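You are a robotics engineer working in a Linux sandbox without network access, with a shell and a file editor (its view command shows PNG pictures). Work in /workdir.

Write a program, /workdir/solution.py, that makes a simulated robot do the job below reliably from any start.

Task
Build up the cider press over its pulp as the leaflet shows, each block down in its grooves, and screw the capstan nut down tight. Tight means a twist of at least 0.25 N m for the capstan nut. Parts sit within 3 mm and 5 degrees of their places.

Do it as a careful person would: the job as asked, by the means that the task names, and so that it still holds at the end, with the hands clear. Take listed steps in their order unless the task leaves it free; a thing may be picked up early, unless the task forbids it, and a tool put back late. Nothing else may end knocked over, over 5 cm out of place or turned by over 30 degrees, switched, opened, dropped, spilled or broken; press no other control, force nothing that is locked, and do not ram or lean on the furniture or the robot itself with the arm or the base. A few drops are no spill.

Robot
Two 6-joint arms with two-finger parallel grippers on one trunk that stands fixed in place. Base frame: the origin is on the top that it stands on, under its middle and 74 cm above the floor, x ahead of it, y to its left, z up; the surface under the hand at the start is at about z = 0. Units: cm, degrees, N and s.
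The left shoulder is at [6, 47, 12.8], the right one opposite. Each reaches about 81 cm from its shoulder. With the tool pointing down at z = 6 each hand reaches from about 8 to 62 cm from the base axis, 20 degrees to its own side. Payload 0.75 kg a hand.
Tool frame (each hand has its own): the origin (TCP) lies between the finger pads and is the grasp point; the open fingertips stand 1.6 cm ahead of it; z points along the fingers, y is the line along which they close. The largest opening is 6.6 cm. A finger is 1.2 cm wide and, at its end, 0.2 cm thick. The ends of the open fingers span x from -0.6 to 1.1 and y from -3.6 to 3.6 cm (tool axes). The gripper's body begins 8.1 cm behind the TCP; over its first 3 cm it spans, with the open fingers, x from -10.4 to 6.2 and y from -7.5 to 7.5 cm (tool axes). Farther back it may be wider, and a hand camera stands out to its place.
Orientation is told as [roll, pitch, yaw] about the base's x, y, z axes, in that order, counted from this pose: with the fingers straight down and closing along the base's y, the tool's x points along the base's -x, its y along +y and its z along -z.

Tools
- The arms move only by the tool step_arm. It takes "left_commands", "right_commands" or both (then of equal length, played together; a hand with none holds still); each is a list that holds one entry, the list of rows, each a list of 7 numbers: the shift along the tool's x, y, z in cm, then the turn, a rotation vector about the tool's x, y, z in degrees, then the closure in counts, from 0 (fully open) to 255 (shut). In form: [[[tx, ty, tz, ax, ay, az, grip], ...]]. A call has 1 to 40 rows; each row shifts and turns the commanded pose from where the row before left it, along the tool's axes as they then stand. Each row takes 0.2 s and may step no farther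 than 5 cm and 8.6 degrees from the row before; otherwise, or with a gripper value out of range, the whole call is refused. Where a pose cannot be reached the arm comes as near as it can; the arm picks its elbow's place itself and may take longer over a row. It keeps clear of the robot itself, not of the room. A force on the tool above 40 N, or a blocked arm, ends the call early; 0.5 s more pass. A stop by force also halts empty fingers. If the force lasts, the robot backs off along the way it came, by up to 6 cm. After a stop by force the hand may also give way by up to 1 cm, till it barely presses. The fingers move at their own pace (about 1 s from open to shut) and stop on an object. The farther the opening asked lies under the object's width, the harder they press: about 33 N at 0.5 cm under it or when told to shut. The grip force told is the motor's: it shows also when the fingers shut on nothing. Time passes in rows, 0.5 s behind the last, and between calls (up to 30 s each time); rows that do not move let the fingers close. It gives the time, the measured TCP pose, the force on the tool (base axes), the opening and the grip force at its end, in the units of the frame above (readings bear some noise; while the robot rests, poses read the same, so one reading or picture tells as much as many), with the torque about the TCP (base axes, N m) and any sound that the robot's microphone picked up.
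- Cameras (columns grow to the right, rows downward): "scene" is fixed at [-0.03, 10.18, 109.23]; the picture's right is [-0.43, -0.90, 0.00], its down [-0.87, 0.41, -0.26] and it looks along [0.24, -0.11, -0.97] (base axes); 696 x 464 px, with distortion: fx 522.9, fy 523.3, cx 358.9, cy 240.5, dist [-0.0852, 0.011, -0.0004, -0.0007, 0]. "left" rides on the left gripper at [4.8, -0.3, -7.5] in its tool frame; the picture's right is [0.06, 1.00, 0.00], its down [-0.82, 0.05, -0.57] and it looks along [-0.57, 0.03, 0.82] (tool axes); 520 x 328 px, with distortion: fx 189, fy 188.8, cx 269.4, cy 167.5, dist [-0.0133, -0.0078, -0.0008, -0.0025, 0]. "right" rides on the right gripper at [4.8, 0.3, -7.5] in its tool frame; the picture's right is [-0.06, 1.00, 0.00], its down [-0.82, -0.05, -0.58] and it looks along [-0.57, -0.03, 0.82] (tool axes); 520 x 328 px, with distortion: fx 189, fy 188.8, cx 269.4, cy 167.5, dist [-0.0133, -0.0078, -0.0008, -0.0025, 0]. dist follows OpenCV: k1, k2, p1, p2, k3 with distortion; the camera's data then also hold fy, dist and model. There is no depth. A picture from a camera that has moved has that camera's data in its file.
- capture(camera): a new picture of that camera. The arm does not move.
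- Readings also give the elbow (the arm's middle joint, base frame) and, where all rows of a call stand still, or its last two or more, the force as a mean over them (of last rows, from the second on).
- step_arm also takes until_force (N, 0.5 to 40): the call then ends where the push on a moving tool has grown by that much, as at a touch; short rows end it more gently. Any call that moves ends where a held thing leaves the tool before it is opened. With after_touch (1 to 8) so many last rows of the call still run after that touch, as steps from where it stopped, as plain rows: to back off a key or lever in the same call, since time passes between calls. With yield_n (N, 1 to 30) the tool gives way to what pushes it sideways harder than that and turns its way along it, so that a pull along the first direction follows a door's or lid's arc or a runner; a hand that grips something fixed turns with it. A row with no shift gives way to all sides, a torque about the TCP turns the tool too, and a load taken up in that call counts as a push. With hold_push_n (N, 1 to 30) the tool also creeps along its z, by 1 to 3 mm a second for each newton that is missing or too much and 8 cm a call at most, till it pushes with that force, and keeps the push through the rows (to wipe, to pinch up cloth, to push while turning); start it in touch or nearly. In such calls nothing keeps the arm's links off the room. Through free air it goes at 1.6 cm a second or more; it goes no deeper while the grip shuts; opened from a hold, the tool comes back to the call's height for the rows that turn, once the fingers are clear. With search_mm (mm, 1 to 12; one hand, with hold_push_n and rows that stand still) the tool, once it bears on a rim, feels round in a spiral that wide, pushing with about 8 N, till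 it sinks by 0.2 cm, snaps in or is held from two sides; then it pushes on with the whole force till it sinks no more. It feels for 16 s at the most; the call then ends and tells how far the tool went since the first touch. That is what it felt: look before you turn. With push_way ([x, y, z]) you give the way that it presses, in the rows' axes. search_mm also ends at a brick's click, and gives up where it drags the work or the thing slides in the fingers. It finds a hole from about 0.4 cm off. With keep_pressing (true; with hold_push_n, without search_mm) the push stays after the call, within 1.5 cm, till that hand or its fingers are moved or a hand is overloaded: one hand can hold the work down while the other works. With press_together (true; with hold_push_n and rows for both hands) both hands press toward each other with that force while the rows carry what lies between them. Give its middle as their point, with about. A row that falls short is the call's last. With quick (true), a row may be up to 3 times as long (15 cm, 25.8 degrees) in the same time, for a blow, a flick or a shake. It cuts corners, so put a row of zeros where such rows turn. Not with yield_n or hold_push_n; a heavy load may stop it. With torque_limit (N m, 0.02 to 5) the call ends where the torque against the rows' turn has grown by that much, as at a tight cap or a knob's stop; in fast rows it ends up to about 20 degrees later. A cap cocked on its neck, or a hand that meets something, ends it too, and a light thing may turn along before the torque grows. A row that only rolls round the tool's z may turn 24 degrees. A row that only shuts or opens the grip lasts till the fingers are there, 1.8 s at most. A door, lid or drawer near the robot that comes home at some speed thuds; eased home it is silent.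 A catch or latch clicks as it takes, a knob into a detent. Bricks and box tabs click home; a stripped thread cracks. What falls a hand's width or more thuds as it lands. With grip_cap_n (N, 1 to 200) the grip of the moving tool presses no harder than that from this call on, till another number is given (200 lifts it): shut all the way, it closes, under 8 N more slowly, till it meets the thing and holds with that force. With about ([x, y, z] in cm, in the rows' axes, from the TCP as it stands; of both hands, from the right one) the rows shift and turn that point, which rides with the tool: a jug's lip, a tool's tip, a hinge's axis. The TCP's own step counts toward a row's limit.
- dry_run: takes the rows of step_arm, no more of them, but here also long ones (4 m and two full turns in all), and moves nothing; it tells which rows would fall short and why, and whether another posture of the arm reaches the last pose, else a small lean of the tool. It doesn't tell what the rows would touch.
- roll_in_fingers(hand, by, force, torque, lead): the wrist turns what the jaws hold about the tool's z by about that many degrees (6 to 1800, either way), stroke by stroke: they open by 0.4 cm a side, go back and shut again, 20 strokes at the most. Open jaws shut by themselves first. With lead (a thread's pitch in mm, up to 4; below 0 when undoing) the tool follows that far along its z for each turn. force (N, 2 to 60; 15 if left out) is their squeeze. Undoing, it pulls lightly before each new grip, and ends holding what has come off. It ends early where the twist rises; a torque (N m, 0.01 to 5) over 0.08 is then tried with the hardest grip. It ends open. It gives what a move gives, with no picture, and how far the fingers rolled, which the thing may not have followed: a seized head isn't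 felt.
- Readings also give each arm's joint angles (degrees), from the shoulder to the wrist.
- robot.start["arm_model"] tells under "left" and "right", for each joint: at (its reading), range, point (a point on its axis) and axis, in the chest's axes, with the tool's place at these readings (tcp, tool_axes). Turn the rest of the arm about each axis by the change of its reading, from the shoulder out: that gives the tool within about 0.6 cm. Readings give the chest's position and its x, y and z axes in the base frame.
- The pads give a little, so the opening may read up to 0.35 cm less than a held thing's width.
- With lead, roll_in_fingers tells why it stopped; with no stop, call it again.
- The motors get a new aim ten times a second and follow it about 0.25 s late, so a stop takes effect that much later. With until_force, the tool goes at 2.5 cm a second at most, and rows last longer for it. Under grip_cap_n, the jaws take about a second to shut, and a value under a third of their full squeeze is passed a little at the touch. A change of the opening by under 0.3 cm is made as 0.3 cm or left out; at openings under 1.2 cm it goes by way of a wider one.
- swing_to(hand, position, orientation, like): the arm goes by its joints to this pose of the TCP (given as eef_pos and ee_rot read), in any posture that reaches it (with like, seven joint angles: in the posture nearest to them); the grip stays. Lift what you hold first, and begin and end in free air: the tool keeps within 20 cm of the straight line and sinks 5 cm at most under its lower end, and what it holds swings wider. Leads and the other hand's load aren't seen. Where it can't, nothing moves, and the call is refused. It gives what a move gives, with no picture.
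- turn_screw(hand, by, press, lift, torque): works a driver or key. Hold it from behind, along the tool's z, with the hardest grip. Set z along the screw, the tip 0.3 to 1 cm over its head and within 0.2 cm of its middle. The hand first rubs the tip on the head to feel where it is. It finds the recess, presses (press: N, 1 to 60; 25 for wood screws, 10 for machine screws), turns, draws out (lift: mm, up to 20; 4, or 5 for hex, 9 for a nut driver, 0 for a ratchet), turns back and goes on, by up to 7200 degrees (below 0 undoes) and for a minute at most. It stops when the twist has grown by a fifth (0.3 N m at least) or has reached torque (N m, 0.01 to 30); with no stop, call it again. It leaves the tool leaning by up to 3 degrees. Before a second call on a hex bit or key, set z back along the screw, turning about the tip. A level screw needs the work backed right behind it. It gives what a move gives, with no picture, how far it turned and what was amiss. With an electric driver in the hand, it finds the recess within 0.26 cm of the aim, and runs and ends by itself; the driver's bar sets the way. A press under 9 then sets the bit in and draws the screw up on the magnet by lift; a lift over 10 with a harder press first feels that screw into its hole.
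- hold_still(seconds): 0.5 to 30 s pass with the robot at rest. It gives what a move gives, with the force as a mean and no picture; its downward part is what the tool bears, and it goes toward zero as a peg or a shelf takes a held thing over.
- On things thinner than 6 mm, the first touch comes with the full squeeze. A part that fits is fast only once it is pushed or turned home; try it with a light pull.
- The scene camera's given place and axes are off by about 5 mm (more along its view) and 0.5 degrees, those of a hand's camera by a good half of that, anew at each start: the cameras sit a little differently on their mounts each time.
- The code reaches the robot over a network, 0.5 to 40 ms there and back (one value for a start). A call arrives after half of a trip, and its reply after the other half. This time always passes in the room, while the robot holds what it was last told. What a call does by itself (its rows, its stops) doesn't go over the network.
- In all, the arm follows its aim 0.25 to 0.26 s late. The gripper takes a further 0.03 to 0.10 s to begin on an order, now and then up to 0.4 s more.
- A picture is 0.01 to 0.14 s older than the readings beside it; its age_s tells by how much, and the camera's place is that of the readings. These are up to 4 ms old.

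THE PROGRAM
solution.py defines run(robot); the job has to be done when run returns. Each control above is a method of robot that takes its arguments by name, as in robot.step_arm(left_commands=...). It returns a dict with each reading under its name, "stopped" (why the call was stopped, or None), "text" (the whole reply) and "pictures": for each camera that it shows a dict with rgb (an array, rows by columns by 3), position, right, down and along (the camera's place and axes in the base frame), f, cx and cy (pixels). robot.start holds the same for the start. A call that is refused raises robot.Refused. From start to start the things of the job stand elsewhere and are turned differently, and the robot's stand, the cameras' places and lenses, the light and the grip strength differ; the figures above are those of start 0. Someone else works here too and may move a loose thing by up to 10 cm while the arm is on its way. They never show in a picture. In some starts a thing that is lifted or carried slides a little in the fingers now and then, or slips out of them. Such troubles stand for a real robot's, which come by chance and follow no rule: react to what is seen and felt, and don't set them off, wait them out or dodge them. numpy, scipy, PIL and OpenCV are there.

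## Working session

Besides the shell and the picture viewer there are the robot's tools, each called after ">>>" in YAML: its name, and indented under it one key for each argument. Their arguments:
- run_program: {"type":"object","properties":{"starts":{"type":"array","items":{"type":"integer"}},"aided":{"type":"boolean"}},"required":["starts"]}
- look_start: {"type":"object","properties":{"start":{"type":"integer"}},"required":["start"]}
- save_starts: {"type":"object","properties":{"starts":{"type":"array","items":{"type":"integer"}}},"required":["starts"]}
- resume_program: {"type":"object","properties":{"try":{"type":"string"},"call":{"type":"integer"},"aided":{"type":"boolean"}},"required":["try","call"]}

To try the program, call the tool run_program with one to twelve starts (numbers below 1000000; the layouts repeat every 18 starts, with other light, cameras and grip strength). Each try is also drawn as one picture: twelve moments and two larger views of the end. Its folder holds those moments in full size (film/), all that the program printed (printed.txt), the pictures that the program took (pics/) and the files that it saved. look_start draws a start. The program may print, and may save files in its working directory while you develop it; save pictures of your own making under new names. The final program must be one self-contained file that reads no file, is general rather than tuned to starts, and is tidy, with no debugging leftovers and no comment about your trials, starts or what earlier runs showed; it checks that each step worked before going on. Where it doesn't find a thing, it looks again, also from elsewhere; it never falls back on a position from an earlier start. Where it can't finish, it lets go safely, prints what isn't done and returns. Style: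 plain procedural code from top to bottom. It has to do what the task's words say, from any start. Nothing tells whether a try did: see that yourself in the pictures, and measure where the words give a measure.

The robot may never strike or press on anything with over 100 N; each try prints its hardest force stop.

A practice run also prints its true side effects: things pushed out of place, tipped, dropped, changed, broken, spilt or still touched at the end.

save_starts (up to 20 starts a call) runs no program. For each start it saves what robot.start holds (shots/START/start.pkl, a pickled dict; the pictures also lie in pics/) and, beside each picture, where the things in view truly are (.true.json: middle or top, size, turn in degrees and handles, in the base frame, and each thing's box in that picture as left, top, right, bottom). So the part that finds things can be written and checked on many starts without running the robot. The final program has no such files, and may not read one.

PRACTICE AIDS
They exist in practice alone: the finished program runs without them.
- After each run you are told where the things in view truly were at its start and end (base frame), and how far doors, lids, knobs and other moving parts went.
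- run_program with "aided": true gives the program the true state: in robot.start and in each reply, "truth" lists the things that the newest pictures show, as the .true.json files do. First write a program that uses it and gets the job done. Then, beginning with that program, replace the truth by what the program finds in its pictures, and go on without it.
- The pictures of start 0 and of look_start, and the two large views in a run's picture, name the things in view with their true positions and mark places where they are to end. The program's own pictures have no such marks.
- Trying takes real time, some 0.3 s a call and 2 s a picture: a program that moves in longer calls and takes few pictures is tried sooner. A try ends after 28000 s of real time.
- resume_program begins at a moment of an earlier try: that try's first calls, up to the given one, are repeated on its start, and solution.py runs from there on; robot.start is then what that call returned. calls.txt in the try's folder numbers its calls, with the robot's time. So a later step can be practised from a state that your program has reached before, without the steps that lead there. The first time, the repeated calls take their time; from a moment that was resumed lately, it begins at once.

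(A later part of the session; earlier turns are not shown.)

```bash
cd /workdir/dev; head -c 29000 act.py
```

```text
from plan import *

# ---------------------------------------------------------------- moving the arms

DEAD_BAND = np.array([0.15, 0.85, 0.45, 0.2, 0.3, 0.22])    # degrees by which friction holds each joint back
TOO_LITTLE = np.array([0.05, 0.1, 0.1, 0.1, 0.1, 0.2])      # degrees that are not worth moving a joint for
SHOULDER = np.array([0, 1.0, 0, 0, 0, 0])
SHUT = 255
SPOTS = np.array([(x, y, 2.0) for x in range(-3, 64, 3) for y in range(-48, 49, 3)])    # where a lost part may lie


class Trouble(Exception):
    """A step did not work out; the job takes stock and goes on from there."""


def take_readings(job, reply):
    for arm in job['arms']:
        arm['read'] = read_tool(reply, arm['name'])
        arm['q'] = joints_for(arm, arm['read'])
        arm['opening'] = reply[arm['name'] + '_opening']
        arm['twist'] = -np.array(reply[arm['name'] + '_ft_torque']) @ arm['read'][:3, 2]
        if arm['load']:
            arm['load']['pose'] = tool(arm) @ arm['hold']


def tool(arm):
    return true_tool(arm, arm['q'])


def other(job, arm):
    return job['arms'][arm is job['arms'][0]]


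def play(job, arm, rows, **options):
    """Runs rows; gives the reason if they were stopped or fell short."""
    for batch in (rows[k:k + 40] for k in range(0, len(rows), 40)):
        reply = job['robot'].step_arm(**{arm['name'] + '_commands': [batch]}, **options)
        take_readings(job, reply)
        stopped = reply['stopped'] or next((why for key, why in reply.items() if 'out of reach' in key), None)
        for row in batch:
            arm['aim'] = arm['aim'] @ pose(row[:3], row[3:6])
        if stopped or gap(arm['aim'], arm['read'])[0] > 4:
            arm['aim'] = arm['read'] if reply['stopped'] else tool_at(arm, arm['q'] + arm['sag'])
        for one in job['arms']:
            if one['load'] and one['opening'] < one['grasp']['width'] - 0.7:
                thing, one['load'] = one['load'], None
                forget(job, thing)
                raise Trouble(f"the {thing['kind']} slipped out of the {one['name']} hand")
        if stopped:
            return stopped
    return None


def drive(job, arm, path, free=True):
    """Goes through joint angles, aiming each joint ahead by what friction and weight hold it back."""
    aims, last, side = [arm['aim']], arm['q'], np.zeros(6)
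    for q in path:
        moving = np.abs(q - last) > TOO_LITTLE
        side, last = np.where(moving, np.sign(q - last), side), np.where(moving, q, last)
        aims += straight(aims[-1], tool_at(arm, q + arm['sag'] + side * DEAD_BAND), 4.8, 8.4)
    stopped = play(job, arm, rows_between(aims + aims[-1:], arm['grip']))
    if stopped:
        raise Trouble(f"the {arm['name']} arm was stopped: {stopped}")
    if free:
        arm['sag'] = np.clip(arm['sag'] + 0.45 * np.clip(path[-1] - arm['q'], -0.9, 0.9), -1.4, 1.4)


def glide(job, arm, *poses, pace=1.0, free=True):
    """Takes the tool along straight lines through true poses."""
    marks = [tool(arm)]
    for X in poses:
        marks += straight(marks[-1], X, pace, 5.0)
    path = [joints(arm, X) for X in marks[1:]]
    if min(map(leeway, path)) < min(-6, leeway(arm['q']) - 1):
        raise Trouble(f"the {arm['name']} arm cannot reach there")
    drive(job, arm, path, free)


def line_up(job, arm, frame, P, within, free=True):
    """Brings a frame that rides with the tool to P, within so much along and about its axes.

    Small misses are made up with the shoulder and the wrist alone, since those slip in the finest steps.
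    """
    within, light = np.array(within), np.eye(6)[[1, 3, 4, 5]]
    for attempt in range(9):
        now = tool(arm) @ frame
        miss = six(inv(now) @ P) / within
        if np.abs(miss).max() < 1:
            break
        if attempt > 1 and gap(now, P)[0] > (0.9 if attempt < 4 else 0.6):
            raise Trouble(f"the {arm['name']} hand is held back")
        effects = np.array([six(inv(now) @ true_tool(arm, arm['q'] + one) @ frame) / within for one in light]).T
        step = np.linalg.lstsq(effects, miss, rcond=None)[0]
        if np.abs(effects @ step - miss).max() > 0.8 or np.abs(step).max() > 2.5:
            glide(job, arm, P @ inv(frame), pace=0.8, free=free)
        else:
            step[0] *= abs(six(inv(now) @ P)[:3] @ now[2, :3]) > 0.7 * within[2]
            drive(job, arm, [arm['q'] + step @ light], free)


def raised(arm, q, by):
    """The posture in which the shoulder alone has raised the tool by so much."""
    return q + SHOULDER * by / ((true_tool(arm, q + SHOULDER) - true_tool(arm, q)) @ PINCH)[2, 3]


def swung(arm, frame, P, by):
    """The pose from which the shoulder alone lowers a frame that rides with the tool by so much to P."""
    return true_tool(arm, raised(arm, joints(arm, P @ inv(frame)), by)) @ frame


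def heave(job, arm, by):
    """Raises or lowers the tool with the shoulder alone, which leaves it lined up."""
    drive(job, arm, joint_line(arm, [arm['q'], raised(arm, arm['q'], by)], pace=0.4), free=False)


def draw_back(job, arm, X):
    """Takes the tool straight up and away to X, or with the shoulder alone where X is out of reach."""
    if leeway(joints(arm, X)) > -5:
        glide(job, arm, X)
    else:
        heave(job, arm, (X - tool(arm))[2, 3])


def relax(job, arm):
    """Aims the arm at where it is, so that it no longer presses on anything."""
    drive(job, arm, [arm['q']], free=False)


def counts_for(opening):
    return int(np.clip(round(SHUT * (1 - opening / 6.6)), 0, SHUT))


def set_grip(job, arm, opening):
    """Opens the fingers that far, or shuts them where the opening is 0."""
    arm['grip'] = counts_for(opening)
    play(job, arm, [[0.0] * 6 + [arm['grip']]])


def middle(thing):
    return apply(thing['pose'], SHAPES[thing['kind']]['middle'])


def round_about(spot, spread):
    """Weights for SPOTS that fall off from a spot."""
    return np.exp(-0.5 * np.sum((SPOTS - spot)[:, :2] ** 2, axis=1) / spread ** 2)


def forget(job, thing):
    """Strikes a part off the list; it is likeliest to be found again near where it was."""
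    job['things'] = [one for one in job['things'] if one is not thing]
    job['odds'] = np.maximum(job['odds'], 0.5 * round_about(middle(thing), 25)) + 5 * round_about(middle(thing), 6)


def obstacles_for(job, without=None):
    parts = [(SHAPES[thing['kind']], thing['pose']) for thing in job['things'] if thing is not without]
    return job['fixtures'] + parts + [(STANDS[kind], T) for kind, T in job['stands'].items()]


def parked(arm, outward=18):
    """A tool pose out to the side, where the arm hides nothing."""
    return pose(arm['shoulder'] * (1, 1, 0), (0, 0, outward * np.sign(arm['shoulder'][1]))) @ shift(23, 0, 30) @ TOOL_DOWN


def travel(job, arm, X, insist=True):
    """Takes the tool to a true pose by a way round everything; if there is none, the other hand gives way."""
    points, spare = gripper_skin(max(arm['opening'], 6.6 * (1 - arm['grip'] / SHUT)))
    if arm['load']:
        carried = apply(arm['hold'], skin(SHAPES[arm['load']['kind']]['solids'], 0.9))
        points, spare = np.vstack([points, carried]), np.r_[spare, np.zeros(len(carried))]
    partner = other(job, arm)
    obstacles = obstacles_for(job, arm['load']) + arm_solids(partner, partner['q'], partner['opening'])
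    way = find_way(arm, arm['q'], joints(arm, X), (points, spare), obstacles, job['dice'])
    if way:
        drive(job, arm, joint_line(arm, way, 3.0 if arm['load'] else 4.0, 7.5))
    elif insist and partner['load'] is None:
        travel(job, partner, parked(partner), False)
        travel(job, arm, X, False)
    else:
        raise Trouble(f"the {arm['name']} arm finds no free way")


# ---------------------------------------------------------------- looking with the hands' cameras

FINGER_OUTLINE = [((-1.32, 0.23, -3), (-0.1, 0, 1.6)), ((0, 0, 1.6), (0.76, 0, 1.6)), ((0.86, 0.25, 1.6), (1.85, 1.95, -3))]
IN_HAND = (0.35, 0.15, 0.35, 3, 9, 3)       # how far a load may have slid, along and about the axes of the pads
AT_REST = (0.1, 0.1, 0.03, 0.2, 0.2, 0.7)
ASTRAY = (0.5, 0.5, 0.5, 4, 4, 5)
SHOWS = 0.33                                # the least share of a thing's edges that counts as seen


def camera_skew(view, read, opening):
    """How a hand's camera sits beside its given place, told by the outline of the dark fingers in its picture."""
    share = np.linspace(0.05, 0.95, 24)[:, None]
    lines = [((np.array(line) + (0, opening / 2, 0)) * (1, side, 1))[::side] for side in (1, -1) for line in FINGER_OUTLINE]
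    points = apply(inv(view['read']) @ read, np.vstack([a + share * (b - a) for a, b in lines]))
    grey, move = cv2.GaussianBlur(view['rgb'].mean(axis=2), (0, 0), 0.7), np.zeros(6)
    for span in (16, 8, 3, 3):
        pixels = project(view, apply(pose(move[:3], move[3:]), points))
        along = unit(np.gradient(pixels.reshape(len(lines), -1, 2), axis=1).reshape(-1, 2))
        outward, steps = np.c_[along[:, 1], -along[:, 0]], np.arange(-span, span + 0.1, 0.25)
        tone = read_at(grey if span < 4 else np.log(grey + 25), pixels[:, None] + steps[:, None] * outward[:, None])
        edges = pixels + steps[np.gradient(tone, axis=1).argmax(axis=1), None] * outward

        def misses(guess):
            off = np.sum((edges - project(view, apply(pose(guess[:3], guess[3:]), points))) * outward, axis=1)
            return np.r_[off / (1 + off ** 2) ** 0.4 / 1.5, guess / 0.28]
        move = least_squares(misses, move).x
    return inv(pose(move[:3], move[3:]))


def make_arm(start, hand):
    arm = dict(read_links(start, hand), name=hand, offsets=np.zeros(6), drift=STILL, fixes=[], sag=-0.45 * SHOULDER,
               overshoot=np.zeros(2), grip=0, load=None, aim=read_tool(start, hand))
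    view = make_view(start['pictures'][hand])
    arm['skew'] = camera_skew(view, arm['aim'], start[hand + '_opening'])
    arm['mount'] = inv(arm['aim']) @ view['read'] @ arm['skew']
    return arm


def learn_drift(arm, X, sure):
    """Takes in that the tool truly is at X; the joints' offsets are fitted to all the fixes that were sure."""
    def misses(guess):
        offs = [six(inv(shift(*guess[6:]) @ tool_at(arm, q + guess[:6])) @ Y) for q, Y in arm['fixes']]
        return np.r_[(np.array(offs) / np.repeat([0.15, 0.45], 3)).ravel(), guess / np.repeat([2.5, 0.8], [6, 3])]
    if sure and all(np.abs(q - arm['q']).max() > 10 for q, _ in arm['fixes']):
        arm['fixes'] = arm['fixes'][-15:] + [(arm['q'], X)]
        arm['offsets'] = least_squares(misses, np.zeros(9), loss='soft_l1', f_scale=2, max_nfev=12).x[:6]
    T = tool_at(arm, arm['q'] + arm['offsets'])
    arm['drift'] = X @ inv(T)
    arm['drift'][:3, 3] = (X - T)[:3, 3]


def look(job, arm):
    view = make_view(job['robot'].capture(camera=arm['name'])['pictures'][arm['name']])
    arm['mount'] = inv(arm['read']) @ view['read'] @ arm['skew']
    return dict(view, camera=arm['name'], pose=tool(arm) @ arm['mount'])


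def screens_in(job, view, thing):
    """What may hide a thing's edges from a camera: (shape, pose in its frame, margin)."""
    screens = [(gripper_shape(arm['opening'] + 0.2, arm['name'] != view['camera']), tool(arm), 0.2) for arm in job['arms']]
    screens += [(SHAPES[one['kind']], one['pose'], -0.02 if one['placed'] else 0.05)
                for one in [job['press']] + job['things'] if one is not thing]
    return [(shape, inv(view['pose']) @ T, margin) for shape, T, margin in screens]


def sighting(job, view, thing, stiff, reach=None, moves=(STILL,)):
    """A thing's pose in a camera's frame, the share of its edges that showed, their number and the information."""
    case = view, SHAPES[thing['kind']], inv(view['pose']) @ thing['pose'], stiff, screens_in(job, view, thing)
    return locate(*case, reach, moves) if reach else fit(*case, spans=(3, 2, 2))


def sight(job, view, thing, stiff, reach, moves=(STILL,)):
    """Measures a thing's pose anew in one picture, and the hand that holds it by that; tells whether it showed."""
    T, share = sighting(job, view, thing, stiff, reach, moves)[:2]
    if share > SHOWS:
        thing['pose'] = view['pose'] @ T
        for arm in job['arms']:
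            if arm['load'] is thing and arm['name'] == view['camera']:
                arm['hold'] = inv(tool(arm)) @ thing['pose']
            elif arm['load'] is thing:
                learn_drift(arm, thing['pose'] @ inv(arm['hold']), False)
    return share > SHOWS


def in_hand(arm):
    """The stiffness with which a load is expected where it was held, the reach of a search, and its likely slides."""
    hold = inv(PINCH) @ arm['hold']
    return stiffness(IN_HAND, hold), 1.0, [inv(hold) @ spin(y=a) @ hold for a in (0, -10, 10, -22, 22, -35, 35)]


def trusted(T, info):
    """The information of a sighting, less what errors common to all its edges take away."""
    away = T[:3, :3].T @ T[:3, 3]
    floor = np.diag([0.015, 0.015, 0.015, 0.12, 0.12, 0.12]) ** 2
    floor[:3, :3] += np.outer(away, away) * 0.004 ** 2
    return np.linalg.solve(np.eye(6) + info @ floor, info)


def sight_press(job, view, spread):
    """The press in a hand's picture; it is sought farther off where it does not show as expected."""
    found = sighting(job, view, job['press'], stiffness(spread), 2.5 * spread[0])
    if found[1] < 0.48 and found[2] > 150:
        line = unit(inv(found[0])[:3, 3])
        moves = [pose(line * depth, line * roll + np.cross(line, UP) * tilt)
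                 for depth in (-1.2, 0, 1.2) for roll in (-5, 0, 5) for tilt in (-4, 0, 4)]
        wider = sighting(job, view, job['press'], stiffness([1.5] * 3 + [4.5] * 3), 4.5, moves)
        if wider[1] > max(0.42, found[1] + 0.08):
            return wider, True
    return found, False


def survey(job, arms, loose=None, rough=False, turns=(0,), views=None):
    """Looks at the press with the hands' cameras; learns their drifts and where the parts on and over it are.

    loose is a part that is held or may have moved, by one of the turns too. Gives the share of its edges that
    showed, summed over the pictures.
    """
    views = views or [look(job, arm) for arm in arms]
    things = [job['press']] + [one for one in job['things'] if one['placed'] and one is not loose] + [loose] * bool(loose)
    holder = next((arm for arm in arms if loose and arm['load'] is loose), None)
    poses = [view['pose'] for view in views] + [thing['pose'] for thing in things]
    slacks = [np.repeat([1.0, 3.0], 3) * (1.5 if not arm['fixes'] else 0.5 if rough else 0.25) for arm in arms]
    slacks += [[1e-3] * 6] + [np.array(ASTRAY) * (2, 2, 2, 5, 5, 9) if one is loose else AT_REST for one in things[1:]]
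    search = in_hand(holder) if holder else (stiffness(np.array(ASTRAY) * (1, 1, 1, 1, 1, len(turns))), 1.3, [spin(z=a) for a in turns])
    for searching in (True, False):
        sightings, shares, sure = [], np.zeros((len(views), len(things))), []
        for i, view in enumerate(views):
            for k, thing in enumerate(things):
                if not searching:
                    found = sighting(job, view, thing, stiffness([0.2] * 3 + [1.5] * 3))
                elif k == 0:
                    found, far = sight_press(job, view, slacks[i])
                    slacks[i] = slacks[i] * (1 + 5 * far)
                elif thing is loose:
                    found = sighting(job, view, thing, *search)
                else:
                    continue
                if found[1] > SHOWS and found[2] > (150 if searching and k == 0 else 20):
                    sightings.append((i, len(views) + k, found[0], trusted(found[0], found[3])))
                    shares[i, k] = found[1]
                sure += [found[1] > 0.48 and found[2] > 250] * (k == 0)
        if holder:
            sightings.append((arms.index(holder), len(poses) - 1, inv(holder['mount']) @ holder['hold'], search[0]))
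        best = reconcile(poses, slacks, sightings)
        for thing, T in zip(things[1:], best[len(views) + 1:]):
            thing['pose'] = T
        for arm, view, T, fix in zip(arms, views, best, sure):
            view['pose'] = T
            learn_drift(arm, T @ inv(arm['mount']), fix and not searching)
    if holder:
        holder['hold'] = inv(tool(holder)) @ loose['pose']
    if not shares[:, 0].any():
        raise Trouble('the press does not show')
    return shares[:, -1].sum()


def eye_pose(arm, target, around, height, away, aside=20):
    """The tool's pose whose camera looks at a point from a bearing, an elevation and a distance, past the fingertips."""
    line = pose(target, (0, 0, around - 180)) @ spin(y=height - 90) @ shift(z=away)
    return line @ spin(y=aside) @ TOOL_DOWN @ shift(*-arm['mount'][:3, 3])


def watch_poses(job, arm):
    """Where a hand can look at the top of the press from its own side, and how far from it."""
    side, top = np.sign(arm['shoulder'][1]), apply(job['press']['pose'], (0, 0, 2.5))
    for away in (23, 26, 29, 33):
        for around in (65, 80, 95, 110, 125):
            for height in (28, 38):
                yield eye_pose(arm, top, around * side, height, away), away


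def take_post(job, arm, work=(), part=None):
    """Sends a free hand to watch the press, clear of the other's tool poses and with the part (kind, pose) in view."""
    partner = other(job, arm)
    postures = [partner['q']] + [joints(partner, X) for X in work]
    obstacles = obstacles_for(job) + [solid for q in postures for solid in arm_solids(partner, q, 5)]
    choices = []
    for X, away in watch_poses(job, arm):
        q, eye = joints(arm, X), (X @ arm['mount'])[:3, 3]
        if leeway(q) > 0 and arm_room(arm, q, gripper_skin(6.6), obstacles) > 1.8:
            cost = away / 10 + 0.3 * (gap(tool(arm), X)[0] > 1.5)
            if part:
                points = apply(inv(work[-1]) @ part[1], SHAPES[part[0]]['points'][::5])
                cost += 3 * hidden_by(gripper_shape(2), apply(inv(work[-1]), eye), points, 0.3).mean()
                cost += abs(unit(eye - part[1][:3, 3]) @ unit((work[-1] @ partner['mount'] - part[1])[:3, 3]))
            choices.append((cost, X))
    if not choices:
        raise Trouble(f"the {arm['name']} hand has no room to watch the press")
    X = min(choices, key=first)[1]
    if gap(tool(arm), X)[0] > 1.5:
        arm['grip'] = 0
        travel(job, arm, X)
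        survey(job, [arm], rough=True)


def go_to_work(job, arm, X, work, part=None):
    """Takes a hand to X over the press, with the other at its post to watch."""
    partner = other(job, arm)
    take_post(job, partner, work, part)
    post = tool(partner)
    travel(job, arm, X)
    if gap(tool(partner), post)[0] > 3:
        take_post(job, partner, work, part)


# ---------------------------------------------------------------- picking up and putting in place

UNDER = {'long block': 'half plate', 'dark block': 'long block', 'thrust bar': 'dark block'}
# how closely a part is lined up over its place, along and about its own axes
WITHIN = {'half plate': (0.07, 0.06, 0.25, 1.3, 1.3, 0.5), 'long block': (0.07, 0.05, 0.22, 1.5, 1.2, 0.4),
          'dark block': (0.06, 0.05, 0.22, 1.5, 1.2, 0.5), 'thrust bar': (0.07, 0.07, 0.25, 1.5, 1.5, 0.6),
          'collar': (0.06, 0.06, 0.25, 4, 4, 12), 'nut': (0.06, 0.06, 0.25, 1.5, 1.5, 12)}
LEAD_IN = 0.7               # how far the nut sinks onto the spindle before its thread takes


def take(job, arm, thing, grasp):
    """Shuts the fingers on a thing that the hand hovers over, after a last look from close by."""
    within, partner = np.array([0.15, 0.15, 0.18, 1.5, 2, 1.5]), other(job, arm)
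    line_up(job, arm, PINCH, backed_off(thing['pose'] @ grasp['tool'], 2.5) @ PINCH, 2.2 * within)
    if not sight(job, look(job, arm), thing, stiffness([0.3] * 3 + [2] * 3), 0.8):
        if partner['load'] is None:
            forget(job, thing)
        raise Trouble(f"the {thing['kind']} is not where it was")
    line_up(job, arm, PINCH, thing['pose'] @ grasp['tool'] @ PINCH, within, free=False)
    set_grip(job, arm, 0)
    if abs(arm['opening'] - grasp['width'] + 0.15) > 0.4:
        raise Trouble(f"the fingers shut to {arm['opening']} cm on the {thing['kind']}")
    site = inv(tool(arm)) @ thing['pose'] @ grasp['site']
    square = np.degrees(np.cross(site[:3, 1], (0, np.sign(site[1, 1]), 0)))
    arm['hold'] = pose(site[:3, 3] * (1, 0, 1), square) @ shift(*-site[:3, 3]) @ site @ inv(grasp['site'])
    arm['load'], arm['grasp'], thing['placed'], partner['load'] = thing, grasp, False, None


def regard_load(job, arm):
    """Measures how the load sits in the fingers, and which way up it is."""
    thing, view = arm['load'], look(job, arm)
    if sight(job, view, thing, *in_hand(arm)):
        shape, screens = SHAPES[thing['kind']], screens_in(job, view, thing)
        ways = [fit(view, shape, inv(view['pose']) @ T, stiffness([0.2] * 3 + [2] * 3), screens, (5, 3, 2))[0]
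                for T in rolled_over(thing['kind'], thing['pose'])]
        if support(view, shape, ways[-1], screens)[0] > support(view, shape, ways[0], screens)[0] + 3:
            thing['pose'], arm['hold'] = view['pose'] @ ways[-1], arm['mount'] @ ways[-1]


def placed(job, kind):
    return [thing for thing in job['things'] if thing['placed'] and thing['kind'] == kind]


def place_of(job, kind, side):
    """Where a part belongs in the press as the leaflet shows it."""
    aside = {'half plate': spin(z=90 - 90 * side), 'long block': shift(y=side * GROOVE),
             'dark block': shift(x=side * GROOVE) @ spin(z=90)}.get(kind, STILL)
    return job['press']['pose'] @ shift(z=LEVEL[kind]) @ aside


def seat(job, kind, side):
    """Where a part goes down into the grooves of the parts under it, as those lie."""
    if kind not in UNDER:
        return place_of(job, kind, side)
    level = job['press']['pose'] @ shift(z=LEVEL[kind])
    outward = {'long block': (0, side, 0), 'dark block': (side, 0, 0), 'thrust bar': (0, 0, 0)}[kind]
    ends = []
    for under in placed(job, UNDER[kind]):
        T = inv(level) @ under['pose']
        slot = GROOVE * (np.round(outward @ T[:3, :3]) + (kind == 'long block', 0, 0))
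        end, due = apply(T, slot) * (1, 1, 0), np.round(apply(T, slot) / GROOVE) * (GROOVE, GROOVE, 0)
        ends.append(end + np.clip(due - end, -0.05, 0.05))
    along = unit(ends[0] - ends[1])
    return level @ pose((ends[0] - along * (ends[0] @ along)) * (kind != 'thrust bar'), (0, 0, heading(along)))


def goals_for(job, kind):
    """The ways down into a kind's free places: a pose over the press, then pairs of poses before and after it enters."""
    top = SPINDLE_TOP - LEVEL[kind]
    heights = {'half plate': [3.5, 1.6, 0], 'long block': [3.5, 1.0, 0], 'dark block': [2.7, 1.05, 0],
               'thrust bar': [top + 1.8, top + 0.5, top - 0.8, 1.05, 0], 'collar': [top + 1.8, top + 0.5, top - 0.7, 0.6],
               'nut': [top + 1.8, top + 0.5, top - 0.5]}[kind]
    outward = [1.2 * (kind == 'half plate')] + [0] * 4
    turns = {'half plate': [0], 'collar': range(0, 360, 15), 'nut': range(0, 360, 15)}.get(kind, [0, 180])
    seats = [seat(job, kind, side) for side in (1, -1)[:COUNT[kind]]]
    return [[S @ spin(z=a) @ shift(x, 0, z) for x, z in zip(outward, heights)] for S in seats for a in turns
            if all(np.linalg.norm(middle(one) - apply(S, SHAPES[kind]['middle'])) > 3 for one in placed(job, kind))]


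def misfit(thing, P):
    """How far a part lies beside P, and how far it stands over it: by its highest corner, or a ring by its middle."""
    shape, T = SHAPES[thing['kind']], inv(P) @ thing['pose']
    marks = shape['middle'][None] if thing['kind'] in ('collar', 'nut') else shape['corners']
    return np.linalg.norm((apply(T, shape['middle']) - shape['middle'])[:2]), (apply(T, marks) - marks)[:, 2].max()


def get_ready(job, arm, goal, stage):
    """Lines the load up for a stage of its way down; gives that way anew, as the parts under it are seen to lie."""
    kind = arm['load']['kind']
    goal = min(goals_for(job, kind), key=lambda one: sum(gap(one[-1], goal[-1])))
    entry = 0.75 if goal[stage + 1][2, 3] > job['press']['pose'][2, 3] + SPINDLE_TOP - 1 else 0.25
    landing = shift(*-arm['overshoot'], entry) @ goal[stage + 1]
    ready = swung(arm, arm['hold'], landing, (goal[stage] - goal[stage + 1])[2, 3] - entry)
    threaded = stage > 1
    line_up(job, arm, arm['hold'], ready, WITHIN[kind] + np.array([0.15, 0.15, 0, 0, 0, 0]) * threaded, not threaded)
    return goal


def insert(job, arm, goal):
    """Brings the load over its place, lines it up by sight and lowers it, trying again where it lands on an edge."""
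    thing, both = arm['load'], [arm, other(job, arm)]
    kind = thing['kind']
    go_to_work(job, arm, goal[0] @ inv(arm['hold']), [P @ inv(arm['hold']) for P in goal], (kind, goal[-1]))
    survey(job, both, thing, rough=True)
    for stage in range(1, len(goal) - 1, 2):
        get_ready(job, arm, goal, stage)
        survey(job, both, thing)
        for attempt in range(10):
            goal = get_ready(job, arm, goal, stage)
            heave(job, arm, (goal[stage + 1] - thing['pose'])[2, 3] - 0.03)
            survey(job, both, thing)
            beside, over = misfit(thing, goal[stage + 1])
            job['notes'].append('%.2f/%.2f' % (beside, over))
            if COUNT[kind] == 2:
                arm['overshoot'] = arm['overshoot'] + 0.3 * np.clip((thing['pose'] - goal[-1])[:2, 3], -0.15, 0.15)
            if over < 0.3 and beside < (0.09 + 0.02 * attempt if kind in BLOCKS else 0.13 + 0.02 * attempt if COUNT[kind] == 2 else 0.25):
                break
            heave(job, arm, max(0.5, (goal[stage] - thing['pose'])[2, 3]))
        else:
            raise Trouble(f'the {kind} does not go in')
    if kind == 'collar':
        glide(job, arm, shift(*(goal[-1] - thing['pose'])[:3, 3]) @ tool(arm), pace=0.5, free=False)


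def set_down(job, arm, goal):
    """Puts the load on the board, lowering it until the hand no longer follows."""
    travel(job, arm, goal[0] @ inv(arm['hold']))
    regard_load(job, arm)
    P = min(rolled_over(arm['load']['kind'], goal[-1]), key=lambda T: gap(T, arm['load']['pose'])[1])
    line_up(job, arm, arm['hold'], swung(arm, arm['hold'], P, 1.3), (0.4, 0.4, 0.4, 1.2, 1.2, 1.2))
    heave(job, arm, (P - arm['load']['pose'])[2, 3])
    for _ in range(4):
        before = tool(arm)[2, 3]
        heave(job, arm, -0.5)
        if before - tool(arm)[2, 3] < 0.2:
            break


def let_go(job, arm):
    """Opens the fingers round what they hold and draws them back."""
    relax(job, arm)
    arm['load'] = None
    set_grip(job, arm, arm['grasp']['width'] + 1.0)
    draw_back(job, arm, backed_off(tool(arm), 4.5))


def pass_over(job, giver, grasp, M):
    """Holds the load out at M, where the other hand finds it and takes it over."""
    taker, thing = other(job, giver), giver['load']
    travel(job, giver, M @ inv(giver['hold']))
    sight(job, look(job, giver), thing, *in_hand(giver))
    taker['grip'] = counts_for(grasp['opening'])
    travel(job, taker, backed_off(thing['pose'] @ grasp['tool'], 7))
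    if not sight(job, look(job, taker), thing, stiffness([1] * 3 + [3] * 3), 3):
        raise Trouble(f"the {taker['name']} hand does not see the {thing['kind']} in the other")
    take(job, taker, thing, grasp)
    let_go(job, giver)
    regard_load(job, taker)


# ---------------------------------------------------------------- screwing the nut down

KEY = shift(z=1.0)          # on the axis that the wrist rolls about, level with the pads
KEY_OPENING, KEY_LIFT = 4.2, 3.2
KEY_PLAY = (0, -18, 18, -36, 36)    # degrees by which the nut may have turned more or less than the wrist
FIRM = 0.6                  # N m: well over the twist asked for, since the reading holds the wrist's friction too


def key_pose(job, arm, nut):
    """The pose of KEY with the fingers between the nut's wings and the wrist wound back, and how far it leans.

    Upright, the tool cannot reach the top of the spindle, so it leans toward the shoulder by as little as it can.
    """
    at = np.r_[job['press']['pose'][:2, 3], nut['pose'][2, 3] + 1.55]
    tilt = np.cross(UP, unit((arm['shoulder'] - at) * (1, 1, 0)))
    for lean in range(3, 40):
        poses = [pose(at, tilt * lean) @ spin(z=heading(nut['pose'][:3, 0]) + a) @ TOOL_DOWN for a in range(45, 360, 90)]
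        postures = [joints(arm, P @ inv(KEY)) for P in poses]
        choices = [(q[5], P) for q, P in zip(postures, poses) if leeway(q) > 1 and q[2] > 28]
        if choices:
            return min(choices, key=first)[1], lean
    return None, np.inf


def set_key(job, arm, nut):
    """From over the nut, winds the wrist back and lowers the fingers between the wings."""
    for _ in range(4):
        lifted = raised(arm, joints(arm, key_pose(job, arm, nut)[0] @ inv(KEY)), KEY_LIFT)
        drive(job, arm, joint_line(arm, [arm['q'], lifted], turn=8))
        if not survey(job, [arm, other(job, arm)], nut, turns=KEY_PLAY):
            raise Trouble('the nut does not show on the
```

```bash
cd /workdir/dev; tail -c +29001 act.py
```

```text
 spindle')
        P = key_pose(job, arm, nut)[0]
        line_up(job, arm, KEY, swung(arm, KEY, P, KEY_LIFT), (0.15, 0.15, 0.45, 2.5, 2.5, 3))
        heave(job, arm, (P - tool(arm) @ KEY)[2, 3] + 0.25)
        if abs((P - tool(arm) @ KEY)[2, 3]) > 0.3:
            heave(job, arm, np.clip((P - tool(arm) @ KEY)[2, 3], -0.7, 0.7))
        if (tool(arm) @ KEY - P)[2, 3] < 0.45:
            return
        heave(job, arm, KEY_LIFT - (tool(arm) @ KEY - P)[2, 3])
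    raise Trouble("the fingers do not go between the nut's wings")


def roll(job, arm, nut, by, step, **options):
    """Rolls the wrist, and the nut with it; gives the reason if it was stopped."""
    before, count = arm['q'][5], int(np.ceil(abs(by) / step))
    stopped = play(job, arm, [[0.0] * 5 + [float(by / count), arm['grip']]] * count, **options)
    if by > 0:
        nut['pose'] = nut['pose'] @ spin(z=before - arm['q'][5])
    return stopped


def screw_down(job, nut):
    """Turns the nut down stroke by stroke, the fingers as a key between its wings, until it is tight."""
    arm = min(job['arms'], key=lambda one: key_pose(job, one, nut)[1])
    P = key_pose(job, arm, nut)[0]
    if P is None:
        raise Trouble('the nut is out of reach')
    arm['grip'] = counts_for(KEY_OPENING)
    go_to_work(job, arm, swung(arm, KEY, P, KEY_LIFT) @ inv(KEY), [P @ spin(z=a) @ inv(KEY) for a in range(270, -1, -45)])
    survey(job, [arm], rough=True)
    for _ in range(16):
        set_key(job, arm, nut)
        if roll(job, arm, nut, 160 - arm['q'][5], 8, torque_limit=0.15):
            for _ in range(20):
                if arm['twist'] < FIRM and arm['q'][5] < 168:
                    roll(job, arm, nut, 3, 3)
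        twist = arm['twist']
        roll(job, arm, nut, -6 - 6 * max(twist, 0), 8)
        heave(job, arm, KEY_LIFT + (key_pose(job, arm, nut)[0] - tool(arm) @ KEY)[2, 3])
        job['notes'].append('%.2f/%.2f' % (misfit(nut, place_of(job, 'nut', 1))[1], twist))
        if twist >= FIRM and survey(job, job['arms'], nut, turns=KEY_PLAY) and misfit(nut, place_of(job, 'nut', 1))[1] < 0.22:
            return twist
    raise Trouble('the nut does not come down tight')
```

```bash
cd /workdir/dev; cat plan.py parts.py kin.py
```

```text
from kin import *
from see import *

# ---------------------------------------------------------------- room for the arm

PINCH = shift(0.35, 0, 1.0)     # the middle of the pads, in the tool's frame
FINGER = np.vstack([box(-0.2, 0.95, 0, 0.3, 1.55, 1.6), box(-2.9, 2.9, 0.4, 2.9, -7, -5)])
PALM = [box(-2.4, 2.4, -7.6, 7.6, -10.5, -6.7), box(2.4, 6.3, -2.5, 2.5, -11, -6.8),
        box(-12.7, -2.4, -2.5, 2.5, -13.7, -8.2), box(-3.5, 3.5, -3.5, 3.5, -23, -10.5)]
FOREARM = make_shape([box(-4, 4, -4, 4, -33, 3)], unseen=1)
MEETING_SPACE = (17, -24, 9), (42, 24, 24)      # where both hands reach
JOINT_LOW = np.array([-170, -85, 20, -115, 14, -170])
JOINT_HIGH = np.array([170, 76, 158, 115, 122, 170])


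def skin(solids, spacing):
    """Points all over the surface of convex solids."""
    points = []
    for corners in solids:
        points += list(corners)
        for a, b, c in corners[ConvexHull(corners).simplices]:
            n = int(np.ceil(np.linalg.norm([b - a, c - a, c - b], axis=1).max() / spacing))
            points += [a + (b - a) * i / n + (c - a) * j / n for i in range(n + 1) for j in range(n + 1 - i)]
    points = np.array(points)
    return points[np.unique(np.round(points / spacing), axis=0, return_index=True)[1]]


FINGER_SKIN = np.vstack([FINGER, skin([FINGER], 0.7)])
PALM_SKIN = np.vstack(PALM + [skin(PALM, 1.5)])


def finger_pair(points, opening):
    return [(points + (0, opening / 2, 0)) * (1, side, 1) for side in (1, -1)]


def gripper_shape(opening, palm=True):
    solids = finger_pair(FINGER, opening) + PALM * palm
    return make_shape(solids, unseen=len(solids))


def gripper_skin(opening):
    """Points on the gripper, and the room that each should have beyond the fingertips' room."""
    points = np.vstack(finger_pair(FINGER_SKIN, opening) + [PALM_SKIN])
    return points, np.clip(0.1 * (1.6 - points[:, 2]), 0, 0.9)


def distances(points, obstacles):
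    """How far each point lies from the nearest obstacle (shape, pose), at the least."""
    return np.min([depth_in(shape, apply(inv(T), points)) for shape, T in obstacles], axis=0)


def room(points, spare, obstacles, most=2.5):
    """How far the points, each with room to spare, stay from the table and the obstacles."""
    least = min(most, (points[:, 2] - spare).min())
    for shape, T in obstacles:
        local = (points - T[:3, 3]) @ T[:3, :3]
        near = np.maximum(shape['low'] - local, local - shape['high']).max(axis=1) - spare < least
        if near.any():
            least = min(least, (depth_in(shape, local[near]) - spare[near]).min())
    return least


def true_tool(arm, q):
    """Where the tool truly is at these readings: the joints are off by their offsets, the tool by a drift too."""
    T = tool_at(arm, q + arm['offsets'])
    return shift(*T[:3, 3]) @ arm['drift'] @ shift(*-T[:3, 3]) @ T


def joints(arm, X):
    """The readings at which the tool truly is at X."""
    at = X[:3, 3] - arm['drift'][:3, 3]
    return joints_for(arm, shift(*at) @ inv(arm['drift']) @ shift(*-at) @ X) - arm['offsets']


def leeway(q):
    """Degrees to the nearest end of a joint's range."""
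    return np.minimum(q - JOINT_LOW, JOINT_HIGH - q).min()


def arm_room(arm, q, body, obstacles):
    """The room of the forearm and of the points that ride with the tool."""
    forearm = apply(forearm_frame(arm, q + arm['offsets']), np.outer(np.linspace(-30, 0, 9), UP))
    points = np.vstack([apply(true_tool(arm, q), body[0]), forearm])
    return room(points, np.r_[body[1], np.full(9, 4.5)], obstacles)


def arm_solids(arm, q, opening):
    return [(gripper_shape(opening), true_tool(arm, q)), (FOREARM, forearm_frame(arm, q + arm['offsets']))]


def joint_line(arm, corners, pace=3.0, turn=7.0):
    """Joint angles along straight lines through the corners (the first left out), a row apart."""
    path = []
    for a, b in zip(corners, corners[1:]):
        marks = [tool_at(arm, a + (b - a) * s) for s in np.linspace(0, 1, 5)]
        most = max(max(np.array(gap(A, B)) / (pace, turn)) for A, B in zip(marks, marks[1:]))
        count = max(1, int(np.ceil(4 * most)))
        path += [a + (b - a) * k / count for k in range(1, count + 1)]
    return path


def find_way(arm, start, goal, body, obstacles, rng):
    """The corners of a short way through free air between two postures, or None.

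    Postures are drawn at random round the straight way, and the shortest chain of them is tried link by link;
    in later rounds short links are preferred.
    """
    ends = [(tool_at(arm, q), min(arm_room(arm, q, body, obstacles), 1.0) - 0.15) for q in (start, goal)]

    def free(q):
        wanted = min(2.0, *(least + 0.15 * gap(tool_at(arm, q), end)[0] for end, least in ends))
        return arm_room(arm, q, body, obstacles) >= wanted
    for count, power in ((0, 1), (80, 1), (300, 2), (900, 2)):
        bulges = rng.normal([0, -14, 0, 0, 0, 0], [14, 10, 14, 10, 14, 14], (count, 6)) * rng.uniform(0.1, 1.4, (count, 1))
        drawn = start + (goal - start) * rng.uniform(-0.3, 1.3, (count, 1)).clip(0, 1) + bulges
        nodes = np.array([start, goal] + [q for q in drawn if leeway(q) > 0 and free(q)])
        lengths, tried = (np.linalg.norm((nodes[:, None] - nodes) * [1, 1, 0.8, 0.3, 0.5, 0.2], axis=2) + 3 * power) ** power, set()
        for _ in range(min(1 + count, 250)):
            onward, way = dijkstra(lengths, indices=1, return_predecessors=True)[1], [0]
            while onward[way[-1]] >= 0:
                way.append(onward[way[-1]])
            for a, b in sorted(set(zip(way, way[1:])) - tried):
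                tried.add((a, b))
                if not all(map(free, rng.permutation(joint_line(arm, nodes[[a, b]], 1.5, 7.0)))):
                    lengths[a, b] = lengths[b, a] = 0
                    break
            else:
                if way[-1] == 1:
                    return list(nodes[way])
                break
    return None


# ---------------------------------------------------------------- grasps


def grasp_sites(kind):
    """Frames on a part between two faces that the pads can take: (frame with y across them, width, cost)."""
    if kind == 'half plate':
        sites = [(pose((KNOB_X, 0, 2.85), (0, 0, a)), 1.4, 0.0) for a in range(0, 180, 15)]
        sites += [(pose((2.75, 3.76 * side, 0.6), (0, 0, 21 * side - 90)), 5.7, 5.0) for side in (1, -1)]
    elif kind == 'collar':
        sites = [(pose((0, 0, z), (0, 0, a)), 3.35, 3 * (z - 0.2)) for a in range(0, 180, 30) for z in (0.2, 0.45)]
    elif kind == 'nut':
        sites = [(pose((0, 0, z), (0, 0, a)), 5.8, 1.5 * abs(z - 1.65)) for a in (0, 90) for z in (1.2, 1.6, 2.0)]
        sites += [(spin(z=a) @ pose((2.35, 0, 1.52), (90, 0, 0)), 1.75, 3.0) for a in range(0, 360, 90)]
    elif kind == 'thrust bar':
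        sites = [(shift(x, 0, z), 2.8, z - 0.6 + 0.04 * x * x) for x in (-0.8, 0, 0.8) for z in (0.6, 1.05)]
        sites += [(pose((x, 0, 0.6), (90, 0, 0)), 1.2, 3.0) for x in (-3.3, 3.3)]
    else:
        sites = [(shift(x, 0, z), 2.0, 0.5 * (z - 1.4)) for x in (-3.3, -2.2, -1.1, 0, 1.1, 2.2, 3.3) for z in (1.4, 1.8)]
        for x in (-4.7, -1.3, 0, 1.3, 4.7) if kind == 'long block' else (-3.8, -2.4, 2.4, 3.8):
            sites.append((shift(x, 0, 2.25), 2.0, 1.0))
            sites += [(pose((x, y, 1.3), (90, 0, 0)), 2.6, 2 * abs(y)) for y in (-0.8, -0.3, 0, 0.3, 0.8)]
        sites = [(F, width, cost + 0.04 * F[0, 3] ** 2) for F, width, cost in sites]
    return [(F @ spin(z=a), width, cost) for F, width, cost in sites for a in (0, 180)]


def grasps(kind, T, graze, skews):
    """The ways to take a part that lies at T: the tool's pose in the part's frame, before and after the fingers shut.

    The fingers may graze the part's neighbours by so much, and may come askew and roll the part as they shut.
    """
    for F, width, cost in grasp_sites(kind):
        for lean, skew in ((lean, skew) for lean in np.arange(-180, 180, 7.5) for skew in skews):
            G, held = (F @ spin(x=a) @ spin(y=lean) @ TOOL_DOWN @ inv(PINCH) for a in (skew, 0))
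            upward = (T @ G)[2, :3]
            if upward[2] < -0.6 and abs(upward[1]) < 0.55 and apply(inv(G), SHAPES[kind]['corners'])[:, 2].min() > -5.8:
                for opening, extra in {min(6.6, width + 1.3): 1.5, min(6.6, width + 2.6): 0.0}.items():
                    yield {'site': F, 'tool': G, 'held': held, 'width': width, 'opening': opening, 'graze': graze,
                           'cost': cost + extra + 0.1 * abs(skew) + 3 * (1 + upward[2])}


def backed_off(X, by):
    """A tool pose drawn back, half along the fingers and half upward, but never sideways against a finger."""
    return X @ shift(*by * unit(X[2, :3] * (1, 0, 1) - UP))


def poses_cost(arm, poses, opening, obstacles, graze=0.0):
    """How tight some tool poses are for the joints and for the gripper; infinite where one is out of the question."""
    postures = []
    for X in poses:
        postures.append(joints(arm, X))
        if leeway(postures[-1]) < 0 or np.abs(postures[-1] - postures[0]).max() > 70:
            return np.inf
    body, least = gripper_skin(opening), 1.2
    for q in postures[::-1]:
        least = min(least, arm_room(arm, q, body, obstacles) + graze)
        if least < 0.12:
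            return np.inf
    return 0.5 / least + 3 * max(0, 1 - min(map(leeway, postures)) / 18) ** 2


def taking_cost(arm, T, grasp, obstacles):
    X = T @ grasp['tool']
    return poses_cost(arm, [backed_off(X, 7), backed_off(X, 2.5), X], grasp['opening'], obstacles, grasp['graze'])


def best_goal(arm, G, width, goals, obstacles):
    """The cost and the easiest of some goals for a part in whose frame the tool is at G.

    A goal lists poses of the part, from the one over its place down to its place.
    """
    best = (np.inf, None)
    for goal in goals:
        X = goal[-1] @ G
        if X[2, 2] < -0.55 and best[0] > 0.45:
            cost = poses_cost(arm, [P @ G for P in goal[:-1]] + [backed_off(X, 3), X], min(6.6, width + 1.3), obstacles)
            best = (cost, goal) if cost < best[0] else best
    return best


def best_move(arms, T, choices, goals, obstacles):
    """The best hand and grasp to bring a part from T to one of the goals, or None."""
    best, least = None, np.inf
    for grasp in sorted(choices, key=lambda grasp: grasp['cost']):
        for arm in arms:
            cost = grasp['cost'] + 0.15 * max(0, -T[1, 3] * np.sign(arm['shoulder'][1]))
            if cost + 1.0 < least and any((goal[-1] @ grasp['held'])[2, 2] < -0.55 for goal in goals):
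                cost += taking_cost(arm, T, grasp, obstacles)
                if cost + 0.55 < least:
                    cost += best_goal(arm, grasp['held'], grasp['width'], goals, obstacles)[0]
                    if cost < least:
                        best, least = (arm, grasp), cost
    return best


def meeting_pose(arms, tools, obstacles, rng):
    """An easy pose for a part in whose frame two hands are at the tools' poses, found by trying at random, or None."""
    body, best, most = gripper_skin(6.6), None, -np.inf
    for attempt in range(700):
        if attempt < 250:
            M = shift(*rng.uniform(*MEETING_SPACE))
            ways = np.array([unit((M[:3, 3] - arm['shoulder']) * (1, 1, 0)) - 0.7 * UP for arm in arms])
            U, _, V = np.linalg.svd(ways.T @ [G[:3, 2] for G in tools] + rng.normal(0, 0.35, (3, 3)))
            M[:3, :3] = U * (1, 1, np.linalg.det(U @ V)) @ V
        else:
            M = best @ pose(*rng.normal(0, [[3], [12]], (2, 3)) * rng.uniform())
            M[:3, 3] = np.clip(M[:3, 3], *MEETING_SPACE)
        ease = room(M[None, :3, 3], np.array([6.0]), obstacles)
        for arm, X in ((arm, backed_off(M @ G, by)) for by in (0, 7) for arm, G in zip(arms, tools)):
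            if ease - 0.02 * M[2, 3] > most:
                q = joints(arm, X)
                ease = min(ease, leeway(q) / 8)
                ease = min(ease, arm_room(arm, q, body, obstacles)) if ease - 0.02 * M[2, 3] > most else ease
        if ease - 0.02 * M[2, 3] > most:
            best, most = M, ease - 0.02 * M[2, 3]
    return best if most > 0.6 else None


def best_meeting(arms, kind, G, width, goals, obstacles, rng):
    """How the second hand can take a part from the first, whose tool is at G, to bring it to one of the goals.

    Gives its grasp and the part's pose at their meeting, or None.
    """
    giver, choices, able = gripper_shape(width + 1), [], []
    for grasp in grasps(kind, goals[0][-1], 0.0, [0]):
        points, spare = gripper_skin(grasp['opening'])
        least = (depth_in(giver, apply(inv(G) @ grasp['tool'], points)) - 2 * spare).min()
        if least > 0.7:
            choices.append((grasp['cost'] + 3 / min(least, 2.5) + rng.uniform(0, 0.2), grasp))
    for cost, grasp in sorted(choices, key=first):
        if cost + 0.55 < min(map(first, able), default=np.inf):
            able.append((cost + best_goal(arms[1], grasp['held'], grasp['width'], goals, obstacles)[0], grasp))
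    for cost, grasp in sorted(able, key=first)[:3]:
        M = meeting_pose(arms, [G, grasp['tool']], obstacles, rng) if cost < np.inf else None
        if M is not None:
            return grasp, M
    return None


def best_passing(arms, thing, choices, goals, obstacles, rng):
    """A hand and a grasp, well out toward one end, from which the other hand can take a part on, or None."""
    T, tried = thing['pose'], 0
    for grasp in sorted(choices, key=lambda grasp: grasp['cost'] - 0.5 * min(8, abs(apply(grasp['held'], -8 * UP)[0]))):
        for pair in sorted((arms, arms[::-1]), key=lambda pair: -pair[0]['shoulder'][1] * T[1, 3]):
            if tried < 6 and taking_cost(pair[0], T, grasp, obstacles) < 2.5 + 2 * grasp['graze']:
                if best_meeting(pair, thing['kind'], grasp['held'], grasp['width'], goals, obstacles, rng):
                    return pair[0], grasp
                tried += 1
    return None
from geo import *

# ---------------------------------------------------------------- the parts of the kit (cm)

BOARD_TOP = 1.1
STAND = 1.0                 # the height of the stands under the bar and the collar
RIM = 13.7                  # the staves' tops over the board; the press's frame lies there, on the spindle
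PULP, SPINDLE_TOP, SPINDLE = -1.2, 7.9, 0.68
PLATE_FLOOR, PLATE_TOP, KNOB_X, KNOB_TOP = 1.3, 1.8, 5.6, 3.5
GROOVE = 3.3                # from the spindle to the middle of a block
LONG_FLOOR, DARK_FLOOR = 2.0, 2.1   # the floors of the blocks' notches
SHEET = shift(z=0.2) @ spin(y=-62) @ shift(x=14.85)     # the middle of the leaflet, seen from the middle of its foot


def plate_strip(x0, y0, y1, radius=7.05):
    """The outline of a half plate beyond x0, between y0 and y1."""
    y0, y1 = np.clip([y0, y1], -np.sqrt(radius ** 2 - x0 ** 2), np.sqrt(radius ** 2 - x0 ** 2))
    return np.vstack([arc(radius, *np.degrees(np.arcsin([y0 / radius, y1 / radius])), 4), [[x0, y0], [x0, y1]]])


def notched_block(half, floor, teeth):
    return [box(-half, half, -1, 1, 0, floor)] + [box(a, b, -1, 1, floor, 2.6) for a, b in teeth]


SHAPES = {
    'half plate': make_shape([prism(plate_strip(0.25, -8, 8), 0, PLATE_FLOOR), disc(0.7, PLATE_TOP, KNOB_TOP, KNOB_X)]
                             + [prism(plate_strip(*strip), PLATE_FLOOR, PLATE_TOP)
                                for strip in ((0.25, -8, -4.4), (0.95, -2.2, 2.2), (0.25, 4.4, 8))],
                             bore=(0.92, [PLATE_FLOOR]), spacing=0.25),
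    'long block': make_shape(notched_block(5.2, LONG_FLOOR, [(-5.2, -4.4), (-2.2, 2.2), (4.4, 5.2)])),
    'dark block': make_shape(notched_block(4.8, DARK_FLOOR, [(-4.8, -1.5), (1.5, 4.8)])),
    'thrust bar': make_shape([box(-4.6, 4.6, -1.4, 1.4, 0, 1.2)], bore=(0.77, [0, 1.2])),
    'collar': make_shape([disc(1.73, 0, 0.6, step=7.5)], bore=(0.745, [0, 0.6])),
    'nut': make_shape([disc(1.55, 0, 2.4), box(-2.9, 2.9, -0.47, 0.47, 0.65, 2.39),
                       box(-0.47, 0.47, -2.9, 2.9, 0.65, 2.39)], bore=(0.75, [0, 2.4]), spacing=0.15),
    'press': make_shape([apply(spin(z=15 * k), box(7.28, 8.02, -0.84, 0.84, -8, 0)) for k in range(24)]
                        + [np.vstack([disc(SPINDLE, PULP, SPINDLE_TOP - 0.3), disc(0.45, PULP, SPINDLE_TOP)]),
                           box(-0.15, 0.15, 5.87, 7.28, PULP, 0), box(-0.15, 0.15, -7.28, -5.87, PULP, 0),
                           disc(8.22, -2.42, -1.2, step=6), disc(9.8, -11, -9.9, step=6), disc(7.33, -8, PULP, step=7.5)],
                        spacing=0.3, unseen=1),
    'board': make_shape([box(-15, 15, -40, 40, -BOARD_TOP, 0)], spacing=0.7),
    'leaflet': make_shape([apply(SHEET, solid) for solid in (box(-14.85, 14.85, -21, 21, -0.6, 0), box(-14, -5.1, -20.2, 0, 0, 0.1),
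                                                             box(3.8, 12.7, -20.2, 20.2, 0, 0.1), disc(3.05, 0, 0.1) - (9.7, 10.1, 0))], spacing=0.6),
}
PRESS_HULL = make_shape([disc(8.3, -11, 0), disc(10, -RIM, -9.8), box(-12.5, -9, -1.5, 1.5, -RIM, -9.8),
                         disc(SPINDLE, 0, SPINDLE_TOP, step=30)], unseen=4)
LEAFLET = make_shape([np.vstack([box(-0.4, 19.3, -21, 21, 0, 0.1), box(13.5, 19.3, -21, 21, 26.4, 26.5)])], unseen=1)
MAST = make_shape([disc(5.5, 0, 5, step=45), np.vstack([disc(3, 5, 6, step=45), disc(3, 59, 60, -16, 45)])], unseen=2)
TRUNK = make_shape([disc(4, 0, 70, step=45)], unseen=1)     # the room that the arms are kept out of
ARM_BASE = make_shape([disc(10.5, 0, 2.5, step=45), disc(6.5, 2.5, 10, step=45)], unseen=2)
STANDS = {'thrust bar': make_shape([box(x - 0.5, x + 0.5, -1.8, 1.8, 0, STAND) for x in (-3.1, 3.1)], unseen=2),
          'collar': make_shape([disc(1.05, 0, STAND, step=45), disc(0.5, STAND, 1.4, step=45)], unseen=2)}
COUNT = {'half plate': 2, 'long block': 2, 'dark block': 2, 'thrust bar': 1, 'collar': 1, 'nut': 1}
LEVEL = {'half plate': -1.12}
LEVEL['long block'] = LEVEL['half plate'] + PLATE_FLOOR
LEVEL['dark block'] = LEVEL['long block'] + LONG_FLOOR
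LEVEL['thrust bar'] = LEVEL['dark block'] + DARK_FLOOR
LEVEL['collar'] = LEVEL['thrust bar'] + 1.2
LEVEL['nut'] = LEVEL['collar'] + 0.6
from geo import *

# ---------------------------------------------------------------- the arms' kinematics

HANDS = ('left', 'right')
TOOL_DOWN = np.diag([-1.0, 1.0, -1.0, 1.0])


def read_tool(reply, hand):
    T = np.eye(4)
    T[:3, :3] = Rotation.from_euler('xyz', reply[hand + '_ee_rot'], degrees=True).as_matrix()
    T = T @ TOOL_DOWN
    T[:3, 3] = reply[hand + '_eef_pos']
    return T


def read_links(start, hand):
    """The shoulder's place and the lengths of upper arm, forearm and hand."""
    model = start['arm_model'][hand]
    shoulder, elbow, wrist = (np.array(model['point'][i]) for i in (1, 3, 5))
    chest = np.array(start['chest position']) + shoulder @ np.array(start['chest axes'])
    return {'shoulder': chest, 'upper': np.linalg.norm(elbow - shoulder), 'fore': np.linalg.norm(wrist - elbow),
            'hand': np.linalg.norm(model['tcp'] - wrist)}


def forearm_frame(arm, q):
    """At the wrist, with z along the forearm and y along the elbow's axis."""
    turned = pose(arm['shoulder'], (0, 0, q[0]))
    return turned @ spin(y=q[1]) @ shift(z=arm['upper']) @ spin(y=q[2]) @ shift(z=arm['fore'])


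def tool_at(arm, q):
    return forearm_frame(arm, q) @ spin(z=q[3]) @ spin(y=q[4]) @ spin(z=q[5]) @ shift(z=arm['hand'])


def joints_for(arm, T):
    """Waist, shoulder, elbow, forearm roll, wrist bend and tool roll for a tool pose, the elbow up."""
    d = T[:3, 3] - arm['hand'] * T[:3, 2] - arm['shoulder']
    a, b, span = arm['upper'], arm['fore'], np.linalg.norm(d)
    bend = np.arccos(np.clip((span ** 2 - a * a - b * b) / (2 * a * b), -1, 1))
    rise = np.arctan2(np.hypot(d[0], d[1]), d[2]) - np.arctan2(b * np.sin(bend), a + b * np.cos(bend))
    q = np.r_[heading(d), np.degrees([rise, bend]), 0, 0, 0]
    R = forearm_frame(arm, q)[:3, :3].T @ T[:3, :3]
    q[3:] = np.degrees([np.arctan2(R[1, 2], R[0, 2]), np.arccos(np.clip(R[2, 2], -1, 1)), np.arctan2(R[2, 1], -R[2, 0])])
    return q


def rows_between(poses, grip):
    steps = [six(inv(A) @ B) for A, B in zip(poses, poses[1:])]
    return [[*map(float, step), int(grip)] for step in steps]


def straight(A, B, pace=3.0, turn=7.0):
    """Poses from A (left out) to B along a straight line."""
    d = six(inv(A) @ B)
    count = int(max(1, np.ceil(np.linalg.norm(d[:3]) / pace), np.ceil(np.linalg.norm(d[3:]) / turn)))
    return [A @ pose(d[:3] * k / count, d[3:] * k / count) for k in range(1, count + 1)]
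```

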